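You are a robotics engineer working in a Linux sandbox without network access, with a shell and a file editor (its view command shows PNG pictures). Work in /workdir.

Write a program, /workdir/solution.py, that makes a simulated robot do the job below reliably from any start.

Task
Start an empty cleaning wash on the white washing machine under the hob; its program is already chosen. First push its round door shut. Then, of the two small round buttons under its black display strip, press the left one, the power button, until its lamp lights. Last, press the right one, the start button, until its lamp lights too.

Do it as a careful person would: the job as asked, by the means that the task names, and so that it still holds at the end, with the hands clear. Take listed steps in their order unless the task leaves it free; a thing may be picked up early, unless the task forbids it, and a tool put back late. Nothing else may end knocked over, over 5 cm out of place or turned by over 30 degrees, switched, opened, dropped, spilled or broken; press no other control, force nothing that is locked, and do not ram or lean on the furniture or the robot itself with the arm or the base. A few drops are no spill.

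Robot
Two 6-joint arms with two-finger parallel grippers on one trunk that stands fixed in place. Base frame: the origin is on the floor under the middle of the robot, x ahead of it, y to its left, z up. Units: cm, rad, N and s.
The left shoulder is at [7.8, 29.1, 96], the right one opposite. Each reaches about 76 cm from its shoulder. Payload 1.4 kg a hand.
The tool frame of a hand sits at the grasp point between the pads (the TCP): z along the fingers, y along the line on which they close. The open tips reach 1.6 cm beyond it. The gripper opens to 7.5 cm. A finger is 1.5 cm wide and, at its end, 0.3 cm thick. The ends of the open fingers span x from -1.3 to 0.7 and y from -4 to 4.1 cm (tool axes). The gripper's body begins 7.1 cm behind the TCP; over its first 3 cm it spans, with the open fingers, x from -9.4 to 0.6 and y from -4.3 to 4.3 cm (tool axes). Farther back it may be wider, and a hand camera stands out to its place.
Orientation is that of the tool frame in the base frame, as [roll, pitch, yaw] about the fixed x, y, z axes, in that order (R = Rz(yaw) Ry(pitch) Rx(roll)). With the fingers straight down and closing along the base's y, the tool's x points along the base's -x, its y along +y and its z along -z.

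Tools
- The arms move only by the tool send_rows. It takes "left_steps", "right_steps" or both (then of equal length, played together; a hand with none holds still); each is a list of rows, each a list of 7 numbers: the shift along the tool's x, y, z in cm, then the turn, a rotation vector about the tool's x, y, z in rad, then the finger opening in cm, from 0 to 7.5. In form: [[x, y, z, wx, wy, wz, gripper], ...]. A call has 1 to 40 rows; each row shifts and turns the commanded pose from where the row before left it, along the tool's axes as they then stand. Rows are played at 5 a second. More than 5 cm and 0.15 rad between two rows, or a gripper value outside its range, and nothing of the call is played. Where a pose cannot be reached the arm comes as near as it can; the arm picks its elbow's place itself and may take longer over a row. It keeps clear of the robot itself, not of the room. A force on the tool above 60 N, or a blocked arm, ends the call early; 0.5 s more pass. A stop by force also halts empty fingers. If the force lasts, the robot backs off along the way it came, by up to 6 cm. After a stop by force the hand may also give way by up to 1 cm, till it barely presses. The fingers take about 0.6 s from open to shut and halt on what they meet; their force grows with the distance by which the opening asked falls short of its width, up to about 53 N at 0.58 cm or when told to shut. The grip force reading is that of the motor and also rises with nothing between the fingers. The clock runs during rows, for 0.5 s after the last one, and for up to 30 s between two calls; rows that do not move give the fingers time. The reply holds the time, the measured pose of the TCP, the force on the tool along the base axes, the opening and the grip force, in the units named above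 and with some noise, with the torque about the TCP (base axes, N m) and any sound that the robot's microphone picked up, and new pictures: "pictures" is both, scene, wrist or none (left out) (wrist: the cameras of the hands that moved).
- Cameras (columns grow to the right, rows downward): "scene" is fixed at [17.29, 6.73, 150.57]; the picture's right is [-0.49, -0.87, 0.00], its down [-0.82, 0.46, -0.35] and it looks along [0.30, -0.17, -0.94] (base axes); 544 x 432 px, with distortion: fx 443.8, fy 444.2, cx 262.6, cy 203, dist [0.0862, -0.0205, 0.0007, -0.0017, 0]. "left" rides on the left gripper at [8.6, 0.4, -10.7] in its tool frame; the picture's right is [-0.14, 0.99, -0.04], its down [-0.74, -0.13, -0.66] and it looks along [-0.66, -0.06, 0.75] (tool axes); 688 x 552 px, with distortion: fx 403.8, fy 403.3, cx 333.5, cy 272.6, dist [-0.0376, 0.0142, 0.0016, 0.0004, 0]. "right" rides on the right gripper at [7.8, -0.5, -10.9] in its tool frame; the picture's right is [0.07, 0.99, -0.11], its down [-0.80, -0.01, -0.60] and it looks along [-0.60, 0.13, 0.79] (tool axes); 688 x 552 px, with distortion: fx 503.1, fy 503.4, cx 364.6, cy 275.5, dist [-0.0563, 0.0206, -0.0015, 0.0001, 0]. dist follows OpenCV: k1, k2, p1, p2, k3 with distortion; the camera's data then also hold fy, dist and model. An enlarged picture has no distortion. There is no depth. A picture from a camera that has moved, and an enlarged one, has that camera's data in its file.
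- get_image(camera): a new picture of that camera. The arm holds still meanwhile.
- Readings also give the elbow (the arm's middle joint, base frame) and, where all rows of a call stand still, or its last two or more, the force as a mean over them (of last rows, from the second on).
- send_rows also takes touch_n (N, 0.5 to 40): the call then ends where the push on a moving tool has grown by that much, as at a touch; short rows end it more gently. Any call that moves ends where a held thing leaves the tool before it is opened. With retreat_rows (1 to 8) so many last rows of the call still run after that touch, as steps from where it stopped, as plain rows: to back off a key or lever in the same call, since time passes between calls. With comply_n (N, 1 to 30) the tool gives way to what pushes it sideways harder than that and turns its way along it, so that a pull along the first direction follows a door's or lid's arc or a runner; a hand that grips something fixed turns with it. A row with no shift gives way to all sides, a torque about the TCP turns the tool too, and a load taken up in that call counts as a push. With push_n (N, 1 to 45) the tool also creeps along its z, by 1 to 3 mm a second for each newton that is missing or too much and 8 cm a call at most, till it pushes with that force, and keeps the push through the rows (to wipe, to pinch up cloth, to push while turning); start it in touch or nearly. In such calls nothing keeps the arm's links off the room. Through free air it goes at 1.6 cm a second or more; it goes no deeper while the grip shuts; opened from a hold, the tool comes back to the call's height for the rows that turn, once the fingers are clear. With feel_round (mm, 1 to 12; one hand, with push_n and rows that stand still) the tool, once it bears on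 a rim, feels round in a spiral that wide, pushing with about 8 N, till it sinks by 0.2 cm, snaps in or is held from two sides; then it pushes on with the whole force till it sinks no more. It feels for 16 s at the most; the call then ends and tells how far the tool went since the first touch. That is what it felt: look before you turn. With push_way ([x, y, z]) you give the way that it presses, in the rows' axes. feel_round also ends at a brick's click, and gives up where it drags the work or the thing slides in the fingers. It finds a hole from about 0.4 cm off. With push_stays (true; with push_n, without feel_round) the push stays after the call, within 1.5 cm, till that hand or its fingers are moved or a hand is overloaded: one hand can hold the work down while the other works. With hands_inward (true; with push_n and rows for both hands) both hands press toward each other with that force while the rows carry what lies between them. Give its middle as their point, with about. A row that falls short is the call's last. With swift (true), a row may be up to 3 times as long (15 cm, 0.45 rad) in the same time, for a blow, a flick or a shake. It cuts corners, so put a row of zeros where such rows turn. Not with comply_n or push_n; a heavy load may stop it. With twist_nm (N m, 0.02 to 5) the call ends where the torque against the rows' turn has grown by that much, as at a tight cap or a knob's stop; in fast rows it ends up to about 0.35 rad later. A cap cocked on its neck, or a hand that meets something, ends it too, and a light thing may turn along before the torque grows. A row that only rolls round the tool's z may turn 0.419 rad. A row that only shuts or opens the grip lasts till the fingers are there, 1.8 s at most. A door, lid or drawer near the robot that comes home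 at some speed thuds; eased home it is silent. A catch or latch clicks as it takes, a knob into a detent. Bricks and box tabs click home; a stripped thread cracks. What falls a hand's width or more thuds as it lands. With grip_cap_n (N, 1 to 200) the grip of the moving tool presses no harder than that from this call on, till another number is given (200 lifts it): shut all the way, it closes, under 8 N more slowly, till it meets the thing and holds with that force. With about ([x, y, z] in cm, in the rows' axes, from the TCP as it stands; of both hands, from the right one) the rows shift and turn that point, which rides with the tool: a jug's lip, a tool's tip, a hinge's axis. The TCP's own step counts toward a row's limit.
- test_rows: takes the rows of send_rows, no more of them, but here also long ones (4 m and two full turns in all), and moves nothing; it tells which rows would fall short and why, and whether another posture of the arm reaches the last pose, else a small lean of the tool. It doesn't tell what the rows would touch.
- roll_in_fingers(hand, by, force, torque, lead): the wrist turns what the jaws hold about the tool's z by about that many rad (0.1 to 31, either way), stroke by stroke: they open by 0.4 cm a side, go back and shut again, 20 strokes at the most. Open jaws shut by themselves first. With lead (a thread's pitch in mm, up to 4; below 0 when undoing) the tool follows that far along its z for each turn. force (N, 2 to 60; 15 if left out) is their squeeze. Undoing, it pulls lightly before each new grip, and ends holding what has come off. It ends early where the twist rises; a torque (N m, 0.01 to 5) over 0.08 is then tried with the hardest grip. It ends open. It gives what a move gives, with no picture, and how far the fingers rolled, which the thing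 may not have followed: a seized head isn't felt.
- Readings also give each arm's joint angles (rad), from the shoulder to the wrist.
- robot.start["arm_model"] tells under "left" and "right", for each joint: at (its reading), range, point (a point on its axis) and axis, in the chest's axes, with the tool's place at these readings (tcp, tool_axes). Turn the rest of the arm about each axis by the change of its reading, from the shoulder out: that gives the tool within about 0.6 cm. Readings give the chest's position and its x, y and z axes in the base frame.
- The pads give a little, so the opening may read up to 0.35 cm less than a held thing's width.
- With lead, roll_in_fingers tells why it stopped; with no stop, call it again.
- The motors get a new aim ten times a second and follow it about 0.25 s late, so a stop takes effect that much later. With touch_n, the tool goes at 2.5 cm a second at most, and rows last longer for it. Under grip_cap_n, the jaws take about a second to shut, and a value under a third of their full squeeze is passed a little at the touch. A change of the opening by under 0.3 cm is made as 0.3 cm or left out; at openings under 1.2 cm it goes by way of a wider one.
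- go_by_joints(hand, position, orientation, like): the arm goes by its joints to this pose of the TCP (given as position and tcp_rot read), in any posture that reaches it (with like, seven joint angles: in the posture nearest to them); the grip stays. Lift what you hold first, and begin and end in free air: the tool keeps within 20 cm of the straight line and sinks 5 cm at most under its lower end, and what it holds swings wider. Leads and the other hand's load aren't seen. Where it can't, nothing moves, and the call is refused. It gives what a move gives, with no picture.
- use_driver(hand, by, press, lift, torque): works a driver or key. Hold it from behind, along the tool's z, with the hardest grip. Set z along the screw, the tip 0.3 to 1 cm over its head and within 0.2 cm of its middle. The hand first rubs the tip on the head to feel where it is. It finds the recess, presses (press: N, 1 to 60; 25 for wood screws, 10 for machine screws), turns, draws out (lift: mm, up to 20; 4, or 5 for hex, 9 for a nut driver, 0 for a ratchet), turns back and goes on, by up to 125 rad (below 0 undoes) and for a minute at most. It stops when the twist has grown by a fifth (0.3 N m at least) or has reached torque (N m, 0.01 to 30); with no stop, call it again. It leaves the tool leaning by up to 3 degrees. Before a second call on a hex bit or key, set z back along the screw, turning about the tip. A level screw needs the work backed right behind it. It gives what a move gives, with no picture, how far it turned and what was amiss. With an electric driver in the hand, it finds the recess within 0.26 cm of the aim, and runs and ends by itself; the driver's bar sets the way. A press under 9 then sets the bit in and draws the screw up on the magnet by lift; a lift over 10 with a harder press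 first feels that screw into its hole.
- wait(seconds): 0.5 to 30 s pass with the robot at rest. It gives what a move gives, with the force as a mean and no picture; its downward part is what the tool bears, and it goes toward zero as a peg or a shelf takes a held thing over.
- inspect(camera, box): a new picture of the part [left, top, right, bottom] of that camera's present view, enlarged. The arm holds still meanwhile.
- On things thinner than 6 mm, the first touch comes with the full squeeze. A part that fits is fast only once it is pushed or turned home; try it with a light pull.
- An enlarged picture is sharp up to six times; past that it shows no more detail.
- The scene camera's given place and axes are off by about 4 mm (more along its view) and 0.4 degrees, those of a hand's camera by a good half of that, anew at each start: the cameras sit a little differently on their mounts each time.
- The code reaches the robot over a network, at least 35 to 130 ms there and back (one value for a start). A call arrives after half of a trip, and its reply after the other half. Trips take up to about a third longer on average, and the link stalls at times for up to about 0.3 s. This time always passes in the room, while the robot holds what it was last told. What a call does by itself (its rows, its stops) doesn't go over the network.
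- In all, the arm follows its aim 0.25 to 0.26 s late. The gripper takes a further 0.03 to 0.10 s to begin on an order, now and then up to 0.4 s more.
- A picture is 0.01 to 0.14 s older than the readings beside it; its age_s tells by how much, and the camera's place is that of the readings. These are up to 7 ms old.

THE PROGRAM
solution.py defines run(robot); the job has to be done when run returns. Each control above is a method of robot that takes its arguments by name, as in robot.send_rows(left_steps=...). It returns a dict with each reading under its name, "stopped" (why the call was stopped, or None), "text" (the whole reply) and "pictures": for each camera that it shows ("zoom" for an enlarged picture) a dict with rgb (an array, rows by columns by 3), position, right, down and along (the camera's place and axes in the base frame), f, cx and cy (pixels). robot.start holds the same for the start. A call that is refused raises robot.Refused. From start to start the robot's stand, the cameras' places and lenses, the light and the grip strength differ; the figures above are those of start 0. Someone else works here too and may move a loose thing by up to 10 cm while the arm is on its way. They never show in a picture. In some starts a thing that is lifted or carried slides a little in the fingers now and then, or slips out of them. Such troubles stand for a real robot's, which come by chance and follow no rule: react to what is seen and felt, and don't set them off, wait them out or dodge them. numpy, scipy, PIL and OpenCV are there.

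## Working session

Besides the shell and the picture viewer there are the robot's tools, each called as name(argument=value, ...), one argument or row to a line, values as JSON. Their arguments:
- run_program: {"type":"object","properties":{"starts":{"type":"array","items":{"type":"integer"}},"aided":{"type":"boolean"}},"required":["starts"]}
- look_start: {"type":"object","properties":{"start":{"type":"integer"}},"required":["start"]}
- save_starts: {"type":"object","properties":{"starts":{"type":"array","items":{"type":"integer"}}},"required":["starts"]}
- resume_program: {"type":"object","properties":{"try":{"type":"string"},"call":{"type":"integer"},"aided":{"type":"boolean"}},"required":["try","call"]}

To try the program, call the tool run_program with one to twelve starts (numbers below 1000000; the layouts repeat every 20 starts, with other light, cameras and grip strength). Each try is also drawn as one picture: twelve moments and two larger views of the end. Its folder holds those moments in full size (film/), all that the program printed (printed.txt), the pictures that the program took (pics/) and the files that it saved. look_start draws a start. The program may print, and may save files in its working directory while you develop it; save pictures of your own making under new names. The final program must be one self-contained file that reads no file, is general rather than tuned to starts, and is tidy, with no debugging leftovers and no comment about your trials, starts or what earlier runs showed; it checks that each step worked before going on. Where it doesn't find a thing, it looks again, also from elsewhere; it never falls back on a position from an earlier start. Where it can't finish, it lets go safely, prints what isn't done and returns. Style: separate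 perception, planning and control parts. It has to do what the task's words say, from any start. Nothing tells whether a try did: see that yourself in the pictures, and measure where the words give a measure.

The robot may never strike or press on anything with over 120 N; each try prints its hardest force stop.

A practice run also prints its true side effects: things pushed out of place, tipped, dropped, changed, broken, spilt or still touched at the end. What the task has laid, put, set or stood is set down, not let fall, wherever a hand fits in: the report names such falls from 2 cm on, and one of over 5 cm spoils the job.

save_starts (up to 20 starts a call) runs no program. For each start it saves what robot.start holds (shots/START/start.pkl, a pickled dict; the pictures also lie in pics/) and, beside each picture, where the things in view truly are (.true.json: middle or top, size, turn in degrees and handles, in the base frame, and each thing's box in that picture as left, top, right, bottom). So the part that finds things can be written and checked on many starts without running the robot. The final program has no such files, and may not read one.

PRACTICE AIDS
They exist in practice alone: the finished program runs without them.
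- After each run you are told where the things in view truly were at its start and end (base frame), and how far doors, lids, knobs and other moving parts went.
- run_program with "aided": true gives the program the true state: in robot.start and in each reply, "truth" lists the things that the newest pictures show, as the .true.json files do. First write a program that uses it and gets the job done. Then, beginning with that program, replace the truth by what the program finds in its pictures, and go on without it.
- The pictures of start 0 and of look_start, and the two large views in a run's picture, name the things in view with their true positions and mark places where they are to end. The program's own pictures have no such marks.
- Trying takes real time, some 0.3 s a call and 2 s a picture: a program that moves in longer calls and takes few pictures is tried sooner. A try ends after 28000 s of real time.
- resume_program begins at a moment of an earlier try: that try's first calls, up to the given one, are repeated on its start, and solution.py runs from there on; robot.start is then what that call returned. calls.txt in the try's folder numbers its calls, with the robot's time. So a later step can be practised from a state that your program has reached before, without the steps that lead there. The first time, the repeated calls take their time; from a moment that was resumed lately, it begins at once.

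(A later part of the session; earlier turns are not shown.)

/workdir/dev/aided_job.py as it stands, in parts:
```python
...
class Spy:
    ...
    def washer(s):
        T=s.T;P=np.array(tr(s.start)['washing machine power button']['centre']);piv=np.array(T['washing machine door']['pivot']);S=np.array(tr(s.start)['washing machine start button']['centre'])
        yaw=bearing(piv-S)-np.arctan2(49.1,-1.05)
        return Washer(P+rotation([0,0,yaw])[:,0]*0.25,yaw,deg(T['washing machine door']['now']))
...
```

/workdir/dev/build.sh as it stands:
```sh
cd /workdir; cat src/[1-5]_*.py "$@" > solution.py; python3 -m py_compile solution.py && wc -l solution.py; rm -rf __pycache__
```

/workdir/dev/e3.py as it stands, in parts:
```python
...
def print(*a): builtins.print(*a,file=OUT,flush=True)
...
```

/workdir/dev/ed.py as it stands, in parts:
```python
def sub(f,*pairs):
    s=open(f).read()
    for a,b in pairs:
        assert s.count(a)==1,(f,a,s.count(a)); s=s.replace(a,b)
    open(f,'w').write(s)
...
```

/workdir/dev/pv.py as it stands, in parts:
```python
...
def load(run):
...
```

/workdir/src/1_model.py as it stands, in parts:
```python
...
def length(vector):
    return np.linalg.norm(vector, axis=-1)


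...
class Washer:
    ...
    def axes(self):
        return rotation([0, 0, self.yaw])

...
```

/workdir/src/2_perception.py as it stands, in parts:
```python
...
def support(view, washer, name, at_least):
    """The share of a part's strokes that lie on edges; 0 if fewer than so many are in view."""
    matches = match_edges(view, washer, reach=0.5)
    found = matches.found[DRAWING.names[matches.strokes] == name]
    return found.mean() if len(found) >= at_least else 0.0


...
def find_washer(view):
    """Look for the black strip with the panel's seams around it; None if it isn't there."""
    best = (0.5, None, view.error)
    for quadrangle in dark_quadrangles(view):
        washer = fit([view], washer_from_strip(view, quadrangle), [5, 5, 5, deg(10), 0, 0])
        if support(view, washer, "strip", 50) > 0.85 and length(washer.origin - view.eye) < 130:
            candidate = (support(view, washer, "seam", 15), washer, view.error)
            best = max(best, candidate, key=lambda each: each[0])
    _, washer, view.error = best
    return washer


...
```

run_program(
  starts=[38,2],
  aided=true,
)

```text
start 38: the program ran to its end; ended at 210 s after 141 calls; force stops 0; side effects: none; picture: runs/018_start38/film.png
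truly, at the start (base frame, cm): washing machine door middle [52.5, -2.0, 44.1], turned to 30.0 degrees (shut 0.0, open 130.0); washing machine power button middle [46.2, -22.3, 75.9], slid to -0.0 (shut 0.0, open 0.2); washing machine start button middle [37.9, -28.8, 75.9], slid to -0.0 (shut 0.0, open 0.2); quilted pot grip middle [47.8, -39.4, 92.8]; seaside fridge magnet middle [26.7, -46.9, 65.9], turned -142.0 degrees; microwave door middle [29.7, -58.0, 105.4], turned to 0.0 degrees (shut 0.0, open 95.0); gas hob front left knob middle [57.1, -36.1, 92.9], turned to 0.0 degrees (shut 0.0, open 160.0); washing machine program dial middle [57.8, -12.1, 77.5], turned to 90.0 degrees (shut 0.0, open 315.0)
truly, at the end (base frame, cm): washing machine door middle [57.8, -13.1, 44.1], turned to 0.0 degrees (shut 0.0, open 130.0); washing machine power button middle [46.2, -22.3, 75.9], slid to -0.0 (shut 0.0, open 0.2); washing machine start button middle [37.9, -28.8, 75.9], slid to -0.0 (shut 0.0, open 0.2); quilted pot grip middle [47.8, -39.4, 92.8]; microwave door middle [29.7, -58.0, 105.4], turned to 0.0 degrees (shut 0.0, open 95.0); gas hob front left knob middle [57.1, -36.1, 92.9], turned to 0.0 degrees (shut 0.0, open 160.0); gas hob back left knob middle [64.5, -45.6, 92.9], turned to 0.0 degrees (shut 0.0, open 160.0); washing machine program dial middle [57.8, -12.1, 77.5], turned to 90.0 degrees (shut 0.0, open 315.0); small saucepan middle [68.7, -25.5, 101.3], turned 148.0 degrees
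truly, parts that move: washing machine door turns from 0 (shut) to 130 (open) degrees: 30 at the start, -0 to 30 on the way, 0 at the end; washing machine power button slides from 0 (shut) to 2 (open) mm: -0 at the start, -0 to 2 on the way, -0 at the end; washing machine start button slides from 0 (shut) to 2 (open) mm: -0 at the start, -0 to 2 on the way, -0 at the end; microwave door turns from 0 (shut) to 95 (open) degrees: 0 at the start, 0 to 0 on the way, 0 at the end; gas hob front left knob turns from 0 (shut) to 160 (open) degrees: 0 at the start, 0 to 0 on the way, 0 at the end; washing machine program dial turns from 0 (shut) to 315 (open) degrees: 90 at the start, 90 to 90 on the way, 90 at the end; gas hob back left knob turns from 0 (shut) to 160 (open) degrees: 0 at the start, 0 to 0 on the way, 0 at the end; washing machine soap drawer slides from 0 (shut) to 200 (open) mm: 0 at the start, 0 to 0 on the way, 0 at the end
MODE deaf
The door is shut, the power lamp is lit and the display is counting down.

start 2: the program ran to its end; ended at 221 s after 129 calls; force stops 0; side effects: none; picture: runs/018_start2/film.png
truly, at the start (base frame, cm): washing machine door middle [45.7, 20.3, 43.4], turned to 30.0 degrees (shut 0.0, open 130.0); washing machine power button middle [57.8, 2.8, 75.3], slid to -0.0 (shut 0.0, open 0.2); washing machine start button middle [57.8, -7.7, 75.3], slid to -0.0 (shut 0.0, open 0.2); washing machine program dial middle [56.9, 18.3, 76.9], turned to 90.0 degrees (shut 0.0, open 315.0); seaside fridge magnet middle [65.1, -27.7, 65.2], turned -90.0 degrees
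truly, at the end (base frame, cm): washing machine door middle [57.7, 17.6, 43.4], turned to 0.0 degrees (shut 0.0, open 130.0); washing machine power button middle [57.8, 2.8, 75.3], slid to -0.0 (shut 0.0, open 0.2); washing machine start button middle [57.8, -7.7, 75.3], slid to -0.0 (shut 0.0, open 0.2); washing machine program dial middle [56.9, 18.3, 76.9], turned to 90.0 degrees (shut 0.0, open 315.0)
truly, parts that move: washing machine door turns from 0 (shut) to 130 (open) degrees: 30 at the start, -0 to 30 on the way, 0 at the end; washing machine power button slides from 0 (shut) to 2 (open) mm: -0 at the start, -0 to 1.3 on the way, -0 at the end; washing machine start button slides from 0 (shut) to 2 (open) mm: -0 at the start, -0 to 1.5 on the way, -0 at the end; washing machine program dial turns from 0 (shut) to 315 (open) degrees: 90 at the start, 90 to 90 on the way, 90 at the end; washing machine soap drawer slides from 0 (shut) to 200 (open) mm: 0 at the start, 0 to 0 on the way, 0 at the end; gas hob front left knob turns from 0 (shut) to 160 (open) degrees: 0 at the start, 0 to 0 on the way, 0 at the end; washing machine drum turns from 0 (shut) to 120 (open) degrees: 0 at the start, 0 to 0 on the way, 0 at the end; microwave door turns from 0 (shut) to 95 (open) degrees: 0 at the start, 0 to 0 on the way, 0 at the end
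MODE late
Attempt broken off: the right hand fell short.
The door is shut, the power lamp is lit and the display is counting down.
```

```bash
cd /workdir && head -40 runs/018_start2/out.txt | cut -c1-220; echo; grep -E "pressed|lamp_is|digits_d|False|None|test:" runs/018_start38/out.txt | cut -c1-200
```

```text
search right 2.2 [ 30.08 -25.91 104.79] F [-2.  2. -3.]   [30.0, -0.0, -0.0]
search left 4.0 [ 30.08  26.01 104.49] F [ 4. -3.  2.]   [30.0, -0.0, -0.0]
search left 7.9 [33.07 16.05 96.93] F [ 3. -0.  2.]   [30.0, -0.0, -0.0]
* find_washer None
search left 12.1 [33.   15.98 96.95] F [ 2. -1.  1.]   [30.0, -0.0, -0.0]
* find_washer None
search right 12.9 [ 30.08 -25.92 104.79] F [-0.  1. -2.]   [30.0, -0.0, -0.0]
search left 14.7 [ 29.94  26.05 104.91] F [-2. -2. -2.]   [30.0, -0.0, -0.0]
search right 18.8 [ 32.93 -16.02  96.94] F [3. 0. 2.]   [30.0, -0.0, -0.0]
* find_washer None
search right 22.8 [ 30.07 -25.93 104.83] F [-3.  1. -4.]   [30.0, -0.0, -0.0]
search left 27.6 [33.04 16.08 97.2 ] F [ 1. -1.  2.]   [30.0, -0.0, -0.0]
* find_washer None
search right 28.5 [ 30.07 -25.93 104.83] F [-2.  1. -3.]   [30.0, -0.0, -0.0]
search left 31.9 [ 30.09  26.03 104.76] F [-2.  1. -4.]   [30.0, -0.0, -0.0]
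search left 35.8 [33.04 16.08 96.97] F [ 3. -1.  2.]   [30.0, -0.0, -0.0]
* find_washer [37.56 -4.53 96.89] yaw 204.5 door 0.00 scale 1.000
* survey False
search left 41.2 [ 29.95  25.84 104.69] F [-1. -1. -2.]   [30.0, -0.0, -0.0]
search right 45.0 [ 33.15 -16.24  96.97] F [4. 0. 2.]   [30.0, -0.0, -0.0]
* find_washer [56.45  3.46 74.91] yaw 0.5 door -0.00 scale 1.000
survey right 50.2 [ 26.91 -17.05 102.81] F [-3. -2. -4.]   [30.0, -0.0, -0.0]
survey left 54.5 [31.98 17.26 96.97] F [-5.  2. -2.]   [30.0, -0.0, -0.0]
* measure_washer [57.68  2.98 75.4 ] yaw 0.7 door 30.05 scale 0.999 (array([ 0.19, -0.27,  0.26, -1.72, -2.46,  0.77]), [1.0, 0.0]) (array([-0.19,  0.28, -0.27,  0.74,  1.67, -1.98]), [1.0, 1.0])
* survey True
swing_door left 61.4 [-27.43  23.15  29.56] F [ 3. -2.  3.]   [30.0, -0.0, -0.0]
swing_door right 68.0 [-24.16  17.3  -13.06] F [ -2. -10.   4.]   [30.0, -0.0, -0.0]
* locate_hand swing_door True [-0.21 -0.32  0.25 -0.93 -3.18  0.39] 1.0
swing_door right 73.8 [ -6.83   9.27 -13.26] F [-6. -6.  8.]   [6.1, -0.0, -0.0]
swing_door right 75.4 [-12.19   8.9  -14.41] F [ 2.  1. -2.]   [6.1, -0.0, -0.0]
survey right 83.0 [-31.17 -19.73  27.53] F [2. 2. 2.]   [6.1, -0.0, -0.0]
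survey left 87.4 [-25.81  14.47  21.62] F [-2.  2. -0.]   [6.1, -0.0, -0.0]
* measure_washer [57.85  2.67 75.47] yaw 0.4 door 6.10 scale 0.998 (array([ 0.25, -0.32,  0.31, -1.85, -2.52,  0.72]), [1.0, 0.88]) (array([-0.25,  0.33, -0.32,  1.11,  1.94, -2.26]), [1.0, 1.0])
* survey True
* door_is_shut False
latch_door right 94.2 [-28.57 -28.69  29.34] F [3. 1. 2.]   [6.1, -0.0, -0.0]
latch_door left 101.7 [-14.45  -0.53 -21.38] F [-0.  1.  4.]   [6.1, -0.0, -0.0]
* locate_hand latch_door True [ 0.86  1.14 -0.69  3.25 -0.31 -1.73] 1.0
latch_door left 104.2 [-12.24  -1.86 -21.27] F [-2.  1. -0.]   [6.1, -0.0, -0.0]
latch_door left 106.1 [ -8.11  -2.63 -20.83] F [-2.  1.  5.]   [4.1, -0.0, -0.0]

* pressed latch_door right False off [ 3.3  -1.31 -1.1 ] give 16.3 [-47.   0.   6.]
* pressed press_button_power left False off [ 0.79 -0.23  0.13] give 3.9 [-14.  -0.   2.]
* lamp_is_lit True 1.38 0.469
* pressed press_button_start left False off [0.87 0.11 0.07] give 4.2 [-10.   0.   2.]
* digits_differ True 0.0768
```

```bash
cd /workdir && grep -E "_touch|_bear" runs/018_start38/out.txt | cut -c1-200
```

```text
_touch right 68.8 [ -8.2   -1.35 -21.13] F [-2.  0.  1.]   [4.1, -0.0, -0.0]
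_touch right 69.9 [ -7.94  -1.32 -21.09] F [-1.  0.  2.]   [3.7, -0.0, -0.0]
_touch right 70.9 [ -7.7   -1.32 -21.08] F [-2.  1.  2.]   [3.4, -0.0, -0.0]
_touch right 71.9 [ -7.56  -1.34 -21.09] F [-3.  1.  2.]   [3.2, -0.0, -0.0]
_touch right 72.9 [ -7.32  -1.39 -21.1 ] F [-3.  1.  2.]   [2.9, -0.0, -0.0]
_touch right 73.9 [ -7.07  -1.35 -21.08] F [-2.  1.  3.]   [2.6, -0.0, -0.0]
_touch right 75.0 [ -7.    -1.36 -21.07] F [-4. -1.  3.]   [2.5, -0.0, -0.0]
_touch right 76.0 [ -6.94  -1.36 -21.08] F [-4. -1.  5.]   [2.5, -0.0, -0.0]
_touch right 77.0 [ -6.89  -1.35 -21.11] F [-7. -2.  4.]   [2.4, -0.0, -0.0]
_bear_down right 78.7 [ -6.72  -1.5  -21.19] F [-7. -1.  2.]   [2.3, -0.0, -0.0]
_bear_down right 80.5 [ -6.57  -1.78 -21.26] F [-11.   0.   2.]   [2.2, -0.0, -0.0]
_bear_down right 82.2 [ -6.4   -1.98 -21.34] F [-15.   1.   3.]   [2.1, -0.0, -0.0]
_bear_down right 83.9 [ -6.19  -2.08 -21.46] F [-17.  -0.   2.]   [1.9, -0.0, -0.0]
_bear_down right 85.9 [ -6.01  -2.21 -21.52] F [-21.   0.   2.]   [1.8, -0.0, -0.0]
_bear_down right 87.6 [ -5.81  -2.37 -21.66] F [-24.   1.   3.]   [1.6, -0.0, -0.0]
_bear_down right 89.1 [ -4.95  -2.51 -21.8 ] F [-22.   3.   1.]   [0.3, -0.0, -0.0]
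_bear_down right 90.9 [ -4.52  -2.68 -21.87] F [-30.   1.   4.]   [-0.0, -0.0, -0.0]
_bear_down right 92.4 [ -4.4   -2.85 -22.05] F [-37.  -1.   7.]   [-0.0, -0.0, -0.0]
_bear_down right 93.9 [ -4.24  -2.84 -22.16] F [-39.  -2.   7.]   [-0.0, -0.0, -0.0]
_bear_down right 95.5 [ -4.07  -2.78 -22.16] F [-44.   2.   5.]   [-0.0, -0.0, -0.0]
_bear_down right 97.0 [ -3.85  -2.7  -22.23] F [-48.   0.   6.]   [-0.0, -0.0, -0.0]
_touch left 133.0 [-1.75  0.62  0.57] F [-5. -1.  4.]   [-0.0, -0.0, -0.0]
_touch left 134.0 [-1.54  0.63  0.51] F [-6.  0.  2.]   [-0.0, -0.0, -0.0]
_touch left 135.0 [-1.29  0.64  0.6 ] F [-5.  0.  3.]   [-0.0, -0.0, -0.0]
_touch left 136.1 [-1.06  0.66  0.62] F [-4. -1.  3.]   [-0.0, -0.0, -0.0]
_touch left 137.1 [-0.76  0.73  0.54] F [-4. -0.  4.]   [-0.0, -0.0, -0.0]
_touch left 138.1 [-0.54  0.69  0.57] F [-4.  0.  5.]   [-0.0, -0.0, -0.0]
_touch left 139.1 [-0.32  0.69  0.53] F [-4.  0.  3.]   [-0.0, -0.0, -0.0]
_touch left 140.2 [-0.14  0.7   0.52] F [-6. -1.  4.]   [-0.0, 0.18, -0.0]
_touch left 141.2 [-0.08  0.7   0.5 ] F [-11.  -0.   6.]   [-0.0, 0.2, -0.0]
_touch left 142.2 [-0.02  0.66  0.5 ] F [-19.  -0.   9.]   [-0.0, 0.2, -0.0]
_touch left 143.2 [-0.01  0.59  0.46] F [-32.   0.  14.]   [-0.0, 0.2, -0.0]
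_bear_down left 144.9 [-0.    0.48  0.6 ] F [-7. -0.  1.]   [-0.0, 0.2, -0.0]
_bear_down left 146.5 [0.02 0.43 0.66] F [-11.   0.   3.]   [-0.0, 0.2, -0.0]
_bear_down left 148.0 [0.   0.43 0.69] F [-15.   0.   4.]   [-0.0, 0.2, -0.0]
_touch left 172.4 [ -1.39 -10.14   0.53] F [-1. -1.  1.]   [-0.0, -0.0, -0.0]
_touch left 173.4 [ -1.25 -10.02   0.53] F [-4.  1.  3.]   [-0.0, -0.0, -0.0]
_touch left 174.4 [ -0.92 -10.01   0.53] F [-5.  0.  3.]   [-0.0, -0.0, -0.0]
_touch left 175.4 [ -0.68 -10.04   0.58] F [-4. -0.  2.]   [-0.0, -0.0, -0.0]
_touch left 176.5 [ -0.48 -10.03   0.54] F [-5.  0.  3.]   [-0.0, -0.0, -0.0]
_touch left 177.5 [ -0.24 -10.06   0.55] F [-5. -0.  3.]   [-0.0, -0.0, -0.0]
_touch left 178.5 [  0.04 -10.06   0.44] F [-4.  1.  3.]   [-0.0, -0.0, -0.0]
_touch left 179.5 [  0.2  -10.06   0.41] F [-7.  1.  4.]   [0.0, -0.0, 0.13]
_touch left 180.6 [  0.29 -10.05   0.42] F [-10.   1.   5.]   [0.0, -0.0, 0.2]
_touch left 181.6 [  0.34 -10.04   0.42] F [-16.   2.   6.]   [0.0, -0.0, 0.2]
_touch left 182.6 [  0.36 -10.04   0.41] F [-21.   2.   8.]   [0.0, -0.0, 0.2]
_bear_down left 184.3 [  0.35 -10.02   0.51] F [-5.  0.  1.]   [0.0, -0.0, 0.2]
_bear_down left 185.8 [ 0.37 -9.99  0.56] F [-8.  0.  1.]   [0.0, -0.0, 0.2]
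_bear_down left 187.3 [ 0.4  -9.94  0.61] F [-9. -0.  1.]   [0.0, -0.0, 0.2]
```

```bash
cd /workdir && python3 - <<'E'
import pickle
L=pickle.load(open('runs/018_start2/log.pkl','rb'))
for t,r in L:
    if 'out of reach' in r.get('text',''): print(t,r['text'][:1500]); print(r['kw'])
print(L[0][1]['arm_model']['right']['range'])
E
```

```text
swing_door time: 75.4
left_position: [29.04, 25.91, 106.29]
left_tcp_rot: [-3.135, 0.311, 2.972]
left_force: [3.0, -1.4, 2.5]
left_ft_torque: [-0.02, 0.05, 0.08]
left_width: 0.0
left_gripper_force: 34.2
left_joint angles: [0.169, -0.208, 0.0, 1.667, 1.372, 1.564, 0.0]
left_elbow: [2.62, 30.59, 121.83]
right_position: [43.77, 11.42, 60.67]
right_tcp_rot: [-2.981, 1.47, -2.812]
right_force: [2.2, 0.7, -2.4]
right_ft_torque: [-0.09, 0.02, 0.07]
right_width: 0.0
right_gripper_force: 40.6
right_joint angles: [1.058, 1.747, 0.0, 1.26, -1.278, 2.452, 0.106]
right_elbow: [19.82, -5.61, 91.4]
right hand out of reach, approached as far as the arm can: row 5 (row 5: the arm would meet the robot's body; short by 0.3 cm and 0.0 rad)
right joints allow a turn about the tool's z of: [0.698, 0.0]
chest position: [-0.01, 0.01, 95.98]
chest axes: [[1.0, 0.0, 0.0], [0.0, 1.0, 0.0], [0.0, 0.0, 1.0]]
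{'right_steps': [[0.10133370121570032, 0.29696727990169236, -1.1582495049278985, -1.2528554049544735e-17, -1.0418085846990102e-16, 5.913925837225825e-17, 0.0], [0.10133370121570022, 0.29696727990169236, -1.1582495049278985, -1.2528554049544735e-17, -1.0418085846990102e-16, 5.913925837225825e-17, 0.0], [0.10133370121570011, 0.2969672799016924, -1.1582495049278985, -1.2528554049544735e-17, -1.0418085846990102e-16, 5.913925837225825e-17, 0.0], [0.1013337012157, 0.2969672799016924, -1.1582495049278985, -1.2528554049544735e-17, -1.0418085846990102e-16, 5.913925837225825e-17, 0.0], [0.10133370121569989, 0.29696727990169236, -1.1582495049278985, -1.2528554049544735e-17, -1.0418085846990102e-16, 5.913925837225825e-17, 0.0], [0.0, 0.0, 0.0, 0.0, 0.0, 0.0, 0.0]]}
[[-2.58309, 3.01942], [-1.53589, 2.05949], [0.0, 0.0], [0.03491, 3.05433], [-1.53589, 1.53589], [0.03491, 3.10669], [-2.05949, 2.05949]]
```

```bash
cd /workdir && cat dev/ed.py && python3 - <<'E'
import sys; sys.path.insert(0,'dev')
from ed import *
sub(P,'''        if support(view, washer, "strip", 50) > 0.85 and length(washer.origin - view.eye) < 130:
''','''        faces_robot = washer.origin @ washer.axes[:, 0] > 20 and length(washer.origin[:2]) < 130
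        if faces_robot and support(view, washer, "strip", 50) > 0.85:
''')
E
sh dev/build.sh dev/spy.py dev/fault.py
```

```text
def sub(f,*pairs):
    s=open(f).read()
    for a,b in pairs:
        assert s.count(a)==1,(f,a,s.count(a)); s=s.replace(a,b)
    open(f,'w').write(s)
def between(f,a,b,new):
    s=open(f).read(); i=s.index(a); j=s.index(b,i) if b else len(s); open(f,'w').write(s[:i]+new+s[j:])
M,P,L,C,J=('/workdir/src/'+n for n in ('1_model.py','2_perception.py','3_planning.py','4_control.py','5_job.py'))
1157 solution.pyTraceback (most recent call last):
  File "<stdin>", line 3, in <module>
  File "/workdir/dev/ed.py", line 3, in sub
    for a,b in pairs:
        ^^^
ValueError: too many values to unpack (expected 2)
```

run_program(
  starts=[22,37,20,34,18,23],
  aided=true,
)

```text
start 22: the program ran to its end; ended at 190 s after 110 calls; force stops 0; side effects: none; picture: runs/019_start22/film.png
truly, at the start (base frame, cm): washing machine door middle [45.7, 20.3, 43.4], turned to 30.0 degrees (shut 0.0, open 130.0); washing machine power button middle [57.8, 2.8, 75.3], slid to -0.0 (shut 0.0, open 0.2); washing machine start button middle [57.8, -7.7, 75.3], slid to -0.0 (shut 0.0, open 0.2); washing machine program dial middle [56.9, 18.3, 76.9], turned to 90.0 degrees (shut 0.0, open 315.0); seaside fridge magnet middle [65.1, -27.7, 65.2], turned -90.0 degrees; washing machine soap drawer middle [66.0, 36.4, 76.2], slid to 0.0 (shut 0.0, open 20.0)
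truly, at the end (base frame, cm): washing machine door middle [57.7, 17.6, 43.4], turned to 0.0 degrees (shut 0.0, open 130.0); washing machine power button middle [57.8, 2.8, 75.3], slid to -0.0 (shut 0.0, open 0.2); washing machine start button middle [57.8, -7.7, 75.3], slid to -0.0 (shut 0.0, open 0.2); washing machine program dial middle [56.9, 18.3, 76.9], turned to 90.0 degrees (shut 0.0, open 315.0)
truly, parts that move: washing machine door turns from 0 (shut) to 130 (open) degrees: 30 at the start, -0 to 30 on the way, 0 at the end; washing machine power button slides from 0 (shut) to 2 (open) mm: -0 at the start, -0 to 1 on the way, -0 at the end; washing machine start button slides from 0 (shut) to 2 (open) mm: -0 at the start, -0 to 0.9 on the way, -0 at the end; washing machine program dial turns from 0 (shut) to 315 (open) degrees: 90 at the start, 90 to 90 on the way, 90 at the end; washing machine soap drawer slides from 0 (shut) to 200 (open) mm: 0 at the start, 0 to 0 on the way, 0 at the end; washing machine drum turns from 0 (shut) to 120 (open) degrees: 0 at the start, 0 to 0 on the way, 0 at the end; gas hob front left knob turns from 0 (shut) to 160 (open) degrees: 0 at the start, 0 to 0 on the way, 0 at the end; microwave door turns from 0 (shut) to 95 (open) degrees: 0 at the start, 0 to 0 on the way, 0 at the end
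MODE other
The door is shut, the power lamp is lit and the display is counting down.

start 37: the program ran to its end; ended at 252 s after 156 calls; force stops 0; side effects: none; picture: runs/019_start37/film.png
truly, at the start (base frame, cm): washing machine door middle [58.5, 10.0, 43.4], turned to 30.0 degrees (shut 0.0, open 130.0); washing machine power button middle [55.5, -11.0, 75.3], slid to -0.0 (shut 0.0, open 0.2); washing machine start button middle [48.3, -18.8, 75.3], slid to -0.0 (shut 0.0, open 0.2); quilted pot grip middle [59.7, -27.7, 92.2]; washing machine program dial middle [65.4, 0.9, 76.9], turned to 90.0 degrees (shut 0.0, open 315.0); microwave door middle [44.8, -48.9, 104.8], turned to 0.0 degrees (shut 0.0, open 95.0); seaside fridge magnet middle [40.1, -38.4, 65.2], turned -133.0 degrees
truly, at the end (base frame, cm): washing machine door middle [65.5, -0.2, 43.4], turned to 0.0 degrees (shut 0.0, open 130.0); washing machine power button middle [55.5, -11.0, 75.3], slid to -0.0 (shut 0.0, open 0.2); washing machine start button middle [48.3, -18.8, 75.3], slid to -0.0 (shut 0.0, open 0.2); microwave door middle [44.8, -48.9, 104.8], turned to 0.0 degrees (shut 0.0, open 95.0); quilted pot grip middle [59.7, -27.7, 92.2]; gas hob front left knob middle [68.4, -23.0, 92.3], turned to 0.0 degrees (shut 0.0, open 160.0); seaside fridge magnet middle [40.1, -38.4, 65.2], turned -133.0 degrees
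truly, parts that move: washing machine door turns from 0 (shut) to 130 (open) degrees: 30 at the start, -0 to 30 on the way, 0 at the end; washing machine power button slides from 0 (shut) to 2 (open) mm: -0 at the start, -0 to 1.3 on the way, -0 at the end; washing machine start button slides from 0 (shut) to 2 (open) mm: -0 at the start, -0 to 1.2 on the way, -0 at the end; washing machine program dial turns from 0 (shut) to 315 (open) degrees: 90 at the start, 90 to 90 on the way, 90 at the end; microwave door turns from 0 (shut) to 95 (open) degrees: 0 at the start, 0 to 0 on the way, 0 at the end; microwave power dial turns from 0 (shut) to 180 (open) degrees: 180 at the start, 180 to 180 on the way, 180 at the end; microwave timer dial turns from 0 (shut) to 240 (open) degrees: 0 at the start, 0 to 0 on the way, 0 at the end; gas hob front left knob turns from 0 (shut) to 160 (open) degrees: 0 at the start, 0 to 0 on the way, 0 at the end
MODE other
The door is shut, the power lamp is lit and the display is counting down.

start 20: the program ran to its end; ended at 235 s after 144 calls; force stops 0; side effects: none; picture: runs/019_start20/film.png
truly, at the start (base frame, cm): washing machine door middle [65.6, 9.4, 43.9], turned to 30.0 degrees (shut 0.0, open 130.0); washing machine power button middle [63.6, -11.7, 75.7], slid to -0.0 (shut 0.0, open 0.2); washing machine start button middle [56.9, -19.8, 75.7], slid to -0.0 (shut 0.0, open 0.2); quilted pot grip middle [68.7, -28.2, 92.6]; seaside fridge magnet middle [49.6, -39.8, 65.6], turned -130.0 degrees; microwave door middle [54.8, -50.0, 105.2], turned to 0.0 degrees (shut 0.0, open 95.0); gas hob front left knob middle [77.1, -23.1, 92.7], turned to 0.0 degrees (shut 0.0, open 160.0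); washing machine program dial middle [73.0, 0.7, 77.3], turned to 90.0 degrees (shut 0.0, open 315.0); owl fridge magnet middle [32.6, -59.5, 67.6], turned -130.0 degrees
truly, at the end (base frame, cm): washing machine door middle [73.1, -0.4, 43.9], turned to 0.0 degrees (shut 0.0, open 130.0); washing machine power button middle [63.6, -11.7, 75.7], slid to -0.0 (shut 0.0, open 0.2); washing machine start button middle [56.9, -19.8, 75.7], slid to -0.0 (shut 0.0, open 0.2); microwave door middle [54.8, -50.0, 105.2], turned to 0.0 degrees (shut 0.0, open 95.0); quilted pot grip middle [68.7, -28.2, 92.6]
truly, parts that move: washing machine door turns from 0 (shut) to 130 (open) degrees: 30 at the start, 0 to 30 on the way, 0 at the end; washing machine power button slides from 0 (shut) to 2 (open) mm: -0 at the start, -0 to 1.5 on the way, -0 at the end; washing machine start button slides from 0 (shut) to 2 (open) mm: -0 at the start, -0 to 2 on the way, -0 at the end; microwave door turns from 0 (shut) to 95 (open) degrees: 0 at the start, 0 to 0 on the way, 0 at the end; gas hob front left knob turns from 0 (shut) to 160 (open) degrees: 0 at the start, 0 to 0 on the way, 0 at the end; washing machine program dial turns from 0 (shut) to 315 (open) degrees: 90 at the start, 90 to 90 on the way, 90 at the end; microwave power dial turns from 0 (shut) to 180 (open) degrees: 180 at the start, 180 to 180 on the way, 180 at the end; microwave timer dial turns from 0 (shut) to 240 (open) degrees: 0 at the start, 0 to 0 on the way, 0 at the end
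MODE other
The door is shut, the power lamp is lit and the display is counting down.

start 34: the program ran to its end; ended at 278 s after 174 calls; force stops 0; side effects: none; picture: runs/019_start34/film.png
truly, at the start (base frame, cm): washing machine door middle [54.4, 0.2, 44.7], turned to 30.0 degrees (shut 0.0, open 130.0); washing machine power button middle [48.4, -20.2, 76.6], slid to -0.0 (shut 0.0, open 0.2); washing machine start button middle [40.2, -26.8, 76.6], slid to -0.0 (shut 0.0, open 0.2); quilted pot grip middle [50.2, -37.3, 93.4]; seaside fridge magnet middle [29.3, -45.1, 66.5], turned -141.0 degrees; washing machine program dial middle [59.9, -9.8, 78.2], turned to 90.0 degrees (shut 0.0, open 315.0)
truly, at the end (base frame, cm): washing machine door middle [59.8, -10.9, 44.7], turned to 0.0 degrees (shut 0.0, open 130.0); washing machine power button middle [48.4, -20.2, 76.6], slid to -0.0 (shut 0.0, open 0.2); washing machine start button middle [40.2, -26.8, 76.6], slid to -0.0 (shut 0.0, open 0.2); quilted pot grip middle [50.2, -37.3, 93.4]; microwave door middle [32.4, -56.2, 106.0], turned to 0.0 degrees (shut 0.0, open 95.0); gas hob front left knob middle [59.5, -33.9, 93.5], turned to 0.0 degrees (shut 0.0, open 160.0); seaside fridge magnet middle [29.3, -45.1, 66.5], turned -141.0 degrees; gas hob back left knob middle [67.0, -43.2, 93.5], turned to 0.0 degrees (shut 0.0, open 160.0); washing machine program dial middle [59.9, -9.8, 78.2], turned to 90.0 degrees (shut 0.0, open 315.0)
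truly, parts that move: washing machine door turns from 0 (shut) to 130 (open) degrees: 30 at the start, -0 to 30 on the way, 0 at the end; washing machine power button slides from 0 (shut) to 2 (open) mm: -0 at the start, -0 to 1.1 on the way, -0 at the end; washing machine start button slides from 0 (shut) to 2 (open) mm: -0 at the start, -0 to 1.3 on the way, -0 at the end; washing machine program dial turns from 0 (shut) to 315 (open) degrees: 90 at the start, 90 to 90 on the way, 90 at the end; microwave door turns from 0 (shut) to 95 (open) degrees: 0 at the start, 0 to 0 on the way, 0 at the end; gas hob front left knob turns from 0 (shut) to 160 (open) degrees: 0 at the start, 0 to 0 on the way, 0 at the end; gas hob back left knob turns from 0 (shut) to 160 (open) degrees: 0 at the start, 0 to 0 on the way, 0 at the end; washing machine soap drawer slides from 0 (shut) to 200 (open) mm: 0 at the start, 0 to 0 on the way, 0 at the end
MODE miss
Attempt broken off: stopped in row 4 (right hand): the arm was blocked (hand on something outside); the commanded pose is now the measured one.
Attempt broken off: the right hand fell short.
The door is shut, the power lamp is lit and the display is counting down.

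start 18: the program ran to its end; ended at 64 s after 40 calls; force stops 0; side effects: none; picture: runs/019_start18/film.png
truly, at the start (base frame, cm): washing machine door middle [52.5, -2.0, 44.1], turned to 30.0 degrees (shut 0.0, open 130.0); washing machine power button middle [46.2, -22.3, 75.9], slid to -0.0 (shut 0.0, open 0.2); washing machine start button middle [37.9, -28.8, 75.9], slid to -0.0 (shut 0.0, open 0.2); quilted pot grip middle [47.8, -39.4, 92.8]; gas hob front left knob middle [57.1, -36.1, 92.9], turned to 0.0 degrees (shut 0.0, open 160.0); washing machine program dial middle [57.8, -12.1, 77.5], turned to 90.0 degrees (shut 0.0, open 315.0); small saucepan middle [68.7, -25.5, 101.3], turned 148.0 degrees
truly, at the end (base frame, cm): washing machine door middle [52.5, -2.0, 44.1], turned to 30.0 degrees (shut 0.0, open 130.0); washing machine power button middle [46.2, -22.3, 75.9], slid to -0.0 (shut 0.0, open 0.2); washing machine start button middle [37.9, -28.8, 75.9], slid to -0.0 (shut 0.0, open 0.2); quilted pot grip middle [47.8, -39.4, 92.8]; gas hob front left knob middle [57.1, -36.1, 92.9], turned to 0.0 degrees (shut 0.0, open 160.0); gas hob back left knob middle [64.5, -45.6, 92.9], turned to 0.0 degrees (shut 0.0, open 160.0); washing machine program dial middle [57.8, -12.1, 77.5], turned to 90.0 degrees (shut 0.0, open 315.0); small saucepan middle [68.7, -25.5, 101.3], turned 148.0 degrees
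truly, parts that move: washing machine door turns from 0 (shut) to 130 (open) degrees: 30 at the start, 30 to 30 on the way, 30 at the end; washing machine power button slides from 0 (shut) to 2 (open) mm: -0 at the start, -0 to -0 on the way, -0 at the end; washing machine start button slides from 0 (shut) to 2 (open) mm: -0 at the start, -0 to -0 on the way, -0 at the end; gas hob front left knob turns from 0 (shut) to 160 (open) degrees: 0 at the start, 0 to 0 on the way, 0 at the end; washing machine program dial turns from 0 (shut) to 315 (open) degrees: 90 at the start, 90 to 90 on the way, 90 at the end; microwave door turns from 0 (shut) to 95 (open) degrees: 0 at the start, 0 to 0 on the way, 0 at the end; gas hob back left knob turns from 0 (shut) to 160 (open) degrees: 0 at the start, 0 to 0 on the way, 0 at the end
MODE blind
Not done: find the washing machine, shut the door, switch the power on, start the wash (no success in 4 attempts).

start 23: the program ran to its end; ended at 263 s after 174 calls; force stops 0; side effects: none; picture: runs/019_start23/film.png
truly, at the start (base frame, cm): washing machine door middle [55.1, 7.8, 44.9], turned to 30.0 degrees (shut 0.0, open 130.0); washing machine power button middle [52.5, -13.3, 76.8], slid to -0.0 (shut 0.0, open 0.2); washing machine start button middle [45.6, -21.2, 76.8], slid to -0.0 (shut 0.0, open 0.2); quilted pot grip middle [57.2, -29.8, 93.7]; gas hob front left knob middle [65.8, -24.9, 93.8], turned to 0.0 degrees (shut 0.0, open 160.0); microwave door middle [42.8, -51.4, 106.3], turned to 0.0 degrees (shut 0.0, open 95.0); seaside fridge magnet middle [37.8, -41.0, 66.7], turned -131.0 degrees; washing machine program dial middle [62.2, -1.1, 78.4], turned to 90.0 degrees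 (shut 0.0, open 315.0); gas hob back left knob middle [74.8, -32.9, 93.8], turned to 0.0 degrees (shut 0.0, open 160.0); small saucepan middle [75.3, -12.4, 102.2], turned 159.0 degrees
truly, at the end (base frame, cm): washing machine door middle [62.3, -2.2, 44.9], turned to 0.0 degrees (shut 0.0, open 130.0); washing machine power button middle [52.5, -13.3, 76.8], slid to -0.0 (shut 0.0, open 0.2); washing machine start button middle [45.6, -21.2, 76.8], slid to -0.0 (shut 0.0, open 0.2); microwave door middle [42.8, -51.4, 106.3], turned to 0.0 degrees (shut 0.0, open 95.0); quilted pot grip middle [57.2, -29.8, 93.7]; gas hob front left knob middle [65.8, -24.9, 93.8], turned to 0.0 degrees (shut 0.0, open 160.0); seaside fridge magnet middle [37.8, -41.0, 66.7], turned -131.0 degrees
truly, parts that move: washing machine door turns from 0 (shut) to 130 (open) degrees: 30 at the start, -0 to 30 on the way, 0 at the end; washing machine power button slides from 0 (shut) to 2 (open) mm: -0 at the start, -0 to 2 on the way, -0 at the end; washing machine start button slides from 0 (shut) to 2 (open) mm: -0 at the start, -0 to 2 on the way, -0 at the end; gas hob front left knob turns from 0 (shut) to 160 (open) degrees: 0 at the start, 0 to 0 on the way, 0 at the end; microwave door turns from 0 (shut) to 95 (open) degrees: 0 at the start, 0 to 0 on the way, 0 at the end; washing machine program dial turns from 0 (shut) to 315 (open) degrees: 90 at the start, 90 to 90 on the way, 90 at the end; gas hob back left knob turns from 0 (shut) to 160 (open) degrees: 0 at the start, 0 to 0 on the way, 0 at the end; microwave timer dial turns from 0 (shut) to 240 (open) degrees: 0 at the start, 0 to 0 on the way, 0 at the end
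MODE deaf other
The door is shut, the power lamp is lit and the display is counting down.
```

```bash
cd /workdir && grep -n -B28 -A16 "blocked" runs/019_start34/out.txt | cut -c1-230
```

```text
12-swing_door left 35.5 [ -7.1    8.86 -12.62] F [-4. -1.  4.]   [5.1, -0.0, -0.0]
13-swing_door left 37.1 [-13.64   8.88 -14.03] F [ 1.  0. -4.]   [5.1, -0.0, -0.0]
14-survey left 44.5 [-39.83  10.44  31.74] F [ 1. -1. -3.]   [5.1, -0.0, -0.0]
15-survey right 49.0 [-16.12 -14.2   20.69] F [0. 0. 2.]   [5.1, -0.0, -0.0]
16-* measure_washer [ 47.97 -21.06  76.73] yaw -52.5 door 5.01 scale 0.999 (array([ 0.09,  0.31, -0.18,  0.82,  2.21, -0.49]), [1.0, 1.0]) (array([-0.09, -0.31,  0.18, -2.04, -0.09,  0.74]), [1.0, 0.0])
17-* survey True
18-latch_door left 55.1 [-48.34  14.34  28.15] F [2. 1. 3.]   [5.1, -0.0, -0.0]
19-latch_door right 62.5 [-13.99  -0.41 -21.37] F [0. 1. 3.]   [5.1, -0.0, -0.0]
20-* locate_hand latch_door True [ 0.11 -0.7   0.44 -3.75  0.66 -1.56] 0.98
21-latch_door right 64.9 [-11.11  -0.83 -22.11] F [-2.  0.  2.]   [5.1, -0.0, -0.0]
22-latch_door right 66.9 [ -7.99  -1.1  -22.01] F [-0.  2.  1.]   [4.3, -0.0, -0.0]
23-_touch right 68.0 [ -7.72  -1.11 -22.02] F [-1. -0.  3.]   [4.0, -0.0, -0.0]
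24-_touch right 69.0 [ -7.46  -1.1  -22.03] F [-2.  0.  1.]   [3.6, -0.0, -0.0]
25-_touch right 70.0 [ -7.29  -1.14 -22.07] F [-2.  1.  2.]   [3.4, -0.0, -0.0]
26-_touch right 71.0 [ -7.16  -1.15 -22.1 ] F [-2.  0.  2.]   [3.2, -0.0, -0.0]
27-_touch right 72.0 [ -6.84  -1.15 -22.11] F [-1.  0.  1.]   [2.7, -0.0, -0.0]
28-_touch right 73.0 [ -6.65  -1.2  -22.13] F [-2.  0.  1.]   [2.6, -0.0, -0.0]
29-_touch right 74.1 [ -6.6   -1.17 -22.18] F [-2. -1. -0.]   [2.5, -0.0, -0.0]
30-_touch right 75.2 [ -6.56  -1.14 -22.19] F [-2.  1. -1.]   [2.5, -0.0, -0.0]
31-_bear_down right 77.1 [ -6.3   -1.26 -22.21] F [-6.  1.  1.]   [2.3, -0.0, -0.0]
32-_bear_down right 78.9 [ -6.01  -1.32 -22.22] F [-11.   1.   0.]   [2.1, -0.0, -0.0]
33-_bear_down right 80.6 [ -5.74  -1.38 -22.22] F [-14.  -0.   3.]   [1.9, -0.0, -0.0]
34-_bear_down right 82.3 [ -5.5   -1.43 -22.21] F [-17.  -0.   2.]   [1.8, -0.0, -0.0]
35-_bear_down right 84.1 [ -4.65  -1.55 -22.19] F [-19.   2.   1.]   [0.7, -0.0, -0.0]
36-_bear_down right 85.8 [ -3.99  -1.61 -22.19] F [-23.   1.   1.]   [-0.0, -0.0, -0.0]
37-_bear_down right 87.6 [ -3.79  -1.65 -22.14] F [-31.  -1.   8.]   [-0.0, -0.0, -0.0]
38-_bear_down right 89.3 [ -3.67  -1.68 -22.13] F [-34.  -1.   7.]   [-0.0, -0.0, -0.0]
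39-_bear_down right 91.0 [ -3.55  -1.72 -22.12] F [-37.  -2.   7.]   [-0.0, -0.0, -0.0]
40:_bear_down right 92.5 [ -4.71  -0.92 -22.57] F [-1.  0.  2.]  stopped in row 4 (right hand): the arm was blocked (hand on something outside); the commanded pose is now the measured one [-0.0, -0.0, -0.0]
41-latch_door right 95.9 [-12.42  -1.59 -22.22] F [ 2. -1. -3.]   [-0.0, -0.0, -0.0]
42-survey right 103.2 [-18.66 -13.42  25.75] F [-1. -0. -2.]   [-0.0, -0.0, -0.0]
43-survey left 107.5 [-40.04  10.61  32.12] F [-3. -0. -3.]   [-0.0, -0.0, -0.0]
44-* measure_washer [ 47.73 -21.29  76.71] yaw -52.8 door 0.09 scale 0.998 (array([-0.12, -0.35,  0.13, -2.21, -0.17,  0.75]), [1.0, 1.0]) (array([ 0.13,  0.35, -0.13,  0.87,  2.21, -0.4 ]), [1.0, 1.0])
45-* survey True
46-* door_is_shut True
47-press_button_power right 113.5 [-10.15 -16.41  28.81] F [-0.  1. -0.]   [-0.0, -0.0, -0.0]
48-press_button_power left 119.7 [-6.33  2.87  0.63] F [0. 1. 2.]   [-0.0, -0.0, -0.0]
49-* locate_hand press_button_power True [ 0.11 -0.4  -1.66  1.33  2.4  -1.15] 1.0
50-press_button_power left 122.1 [-4.87  3.09  0.91] F [-1.  0. -2.]   [-0.0, -0.0, -0.0]
51-press_button_power left 123.7 [-3.14  2.67  2.02] F [-1.  1. -3.]   [-0.0, -0.0, -0.0]
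52-* locate_hand press_button_power True [-0.06 -0.4  -1.79  1.54  2.58 -1.36] 1.0
53-press_button_power left 125.7 [-1.82  3.03  2.36] F [-3. -0.  3.]   [-0.0, -0.0, -0.0]
54-_touch left 126.7 [-1.62  3.07  2.06] F [-3. -1.  3.]   [-0.0, -0.0, -0.0]
55-_touch left 127.7 [-1.4   3.2   2.09] F [-4. -2.  4.]   [-0.0, -0.0, -0.0]
56-_touch left 128.7 [-1.17  3.27  2.08] F [-4. -1.  2.]   [-0.0, -0.0, -0.0]
```

```bash
cd /workdir && for d in runs/019_*; do echo $d; grep -E "pressed|lamp_is|digits_d|False|test:" $d/out.txt | cut -c1-160; done
```

```text
runs/019_start18
runs/019_start20
* pressed latch_door left False off [ 0.84 -0.25  0.22] give 21.8 [-23.   4.  -3.]
* door_is_shut False
* pressed latch_door right True off [ 2.59 -0.63  0.09] give 11.1 [-21.   3.   3.]
* pressed press_button_power right True off [ 0.05  0.12 -0.08] give 0.9 [-4. -2.  2.]
* lamp_is_lit True 1.4 0.407
* pressed press_button_start right True off [ 0.3  -0.13 -0.08] give 2.1 [-5. -0.  0.]
* digits_differ True 0.0973
runs/019_start22
* pressed latch_door left True off [2.   0.36 0.52] give 11.9 [-16.  -3.  -5.]
* pressed press_button_power left True off [ 0.27  0.04 -0.1 ] give 0.5 [-5.  4.  5.]
* lamp_is_lit True 1.84 0.352
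* pressed press_button_start right True off [ 0.56 -0.01  0.  ] give 0.7 [-6. -2.  2.]
* digits_differ True 0.0872
runs/019_start23
* pressed latch_door left False off [1.42 0.06 0.67] give 20.9 [-21.   1.  -1.]
* door_is_shut False
* pressed latch_door right False off [ 3.05 -0.87 -0.23] give 15.5 [-51.  -4.  12.]
* pressed press_button_power right False off [ 0.84 -0.38 -0.02] give 8.0 [-23.  -2.   4.]
* lamp_is_lit True 1.46 0.449
* pressed press_button_start right False off [ 0.52 -0.28  0.04] give 5.4 [-23.  -1.   3.]
* digits_differ True 0.0792
runs/019_start34
* pressed press_button_power left False off [ 0.54 -0.23  0.13] give 2.5 [-10.   1.   3.]
* lamp_is_lit False 1.02 0.0
* power_is_on False
* pressed press_button_power right True off [0.44 0.46 0.28] give 1.3 [-3. -0.  2.]
* lamp_is_lit True 1.5 0.415
* pressed press_button_start left False off [0.41 0.06 0.11] give 2.5 [-9.  1.  2.]
* digits_differ False 0.0
* digits_differ False 0.0
* digits_differ False 0.0
* digits_differ False 0.0
* wash_is_running False
* pressed press_button_start right True off [ 0.42  0.07 -0.06] give 0.6 [-5.  0.  2.]
* digits_differ True 0.0963
runs/019_start37
* pressed latch_door left False off [0.87 0.19 0.54] give 21.2 [-30.   3.   1.]
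* door_is_shut False
* pressed latch_door right True off [ 2.85 -0.54 -0.19] give 10.3 [-22.   2.   2.]
* pressed press_button_power right True off [ 1.2  -0.2  -0.11] give 6.0 [-14.  -2.   4.]
* lamp_is_lit True 1.43 0.444
* pressed press_button_start right True off [ 0.91 -0.03 -0.04] give 3.3 [-11.  -0.   3.]
* digits_differ True 0.0835
```

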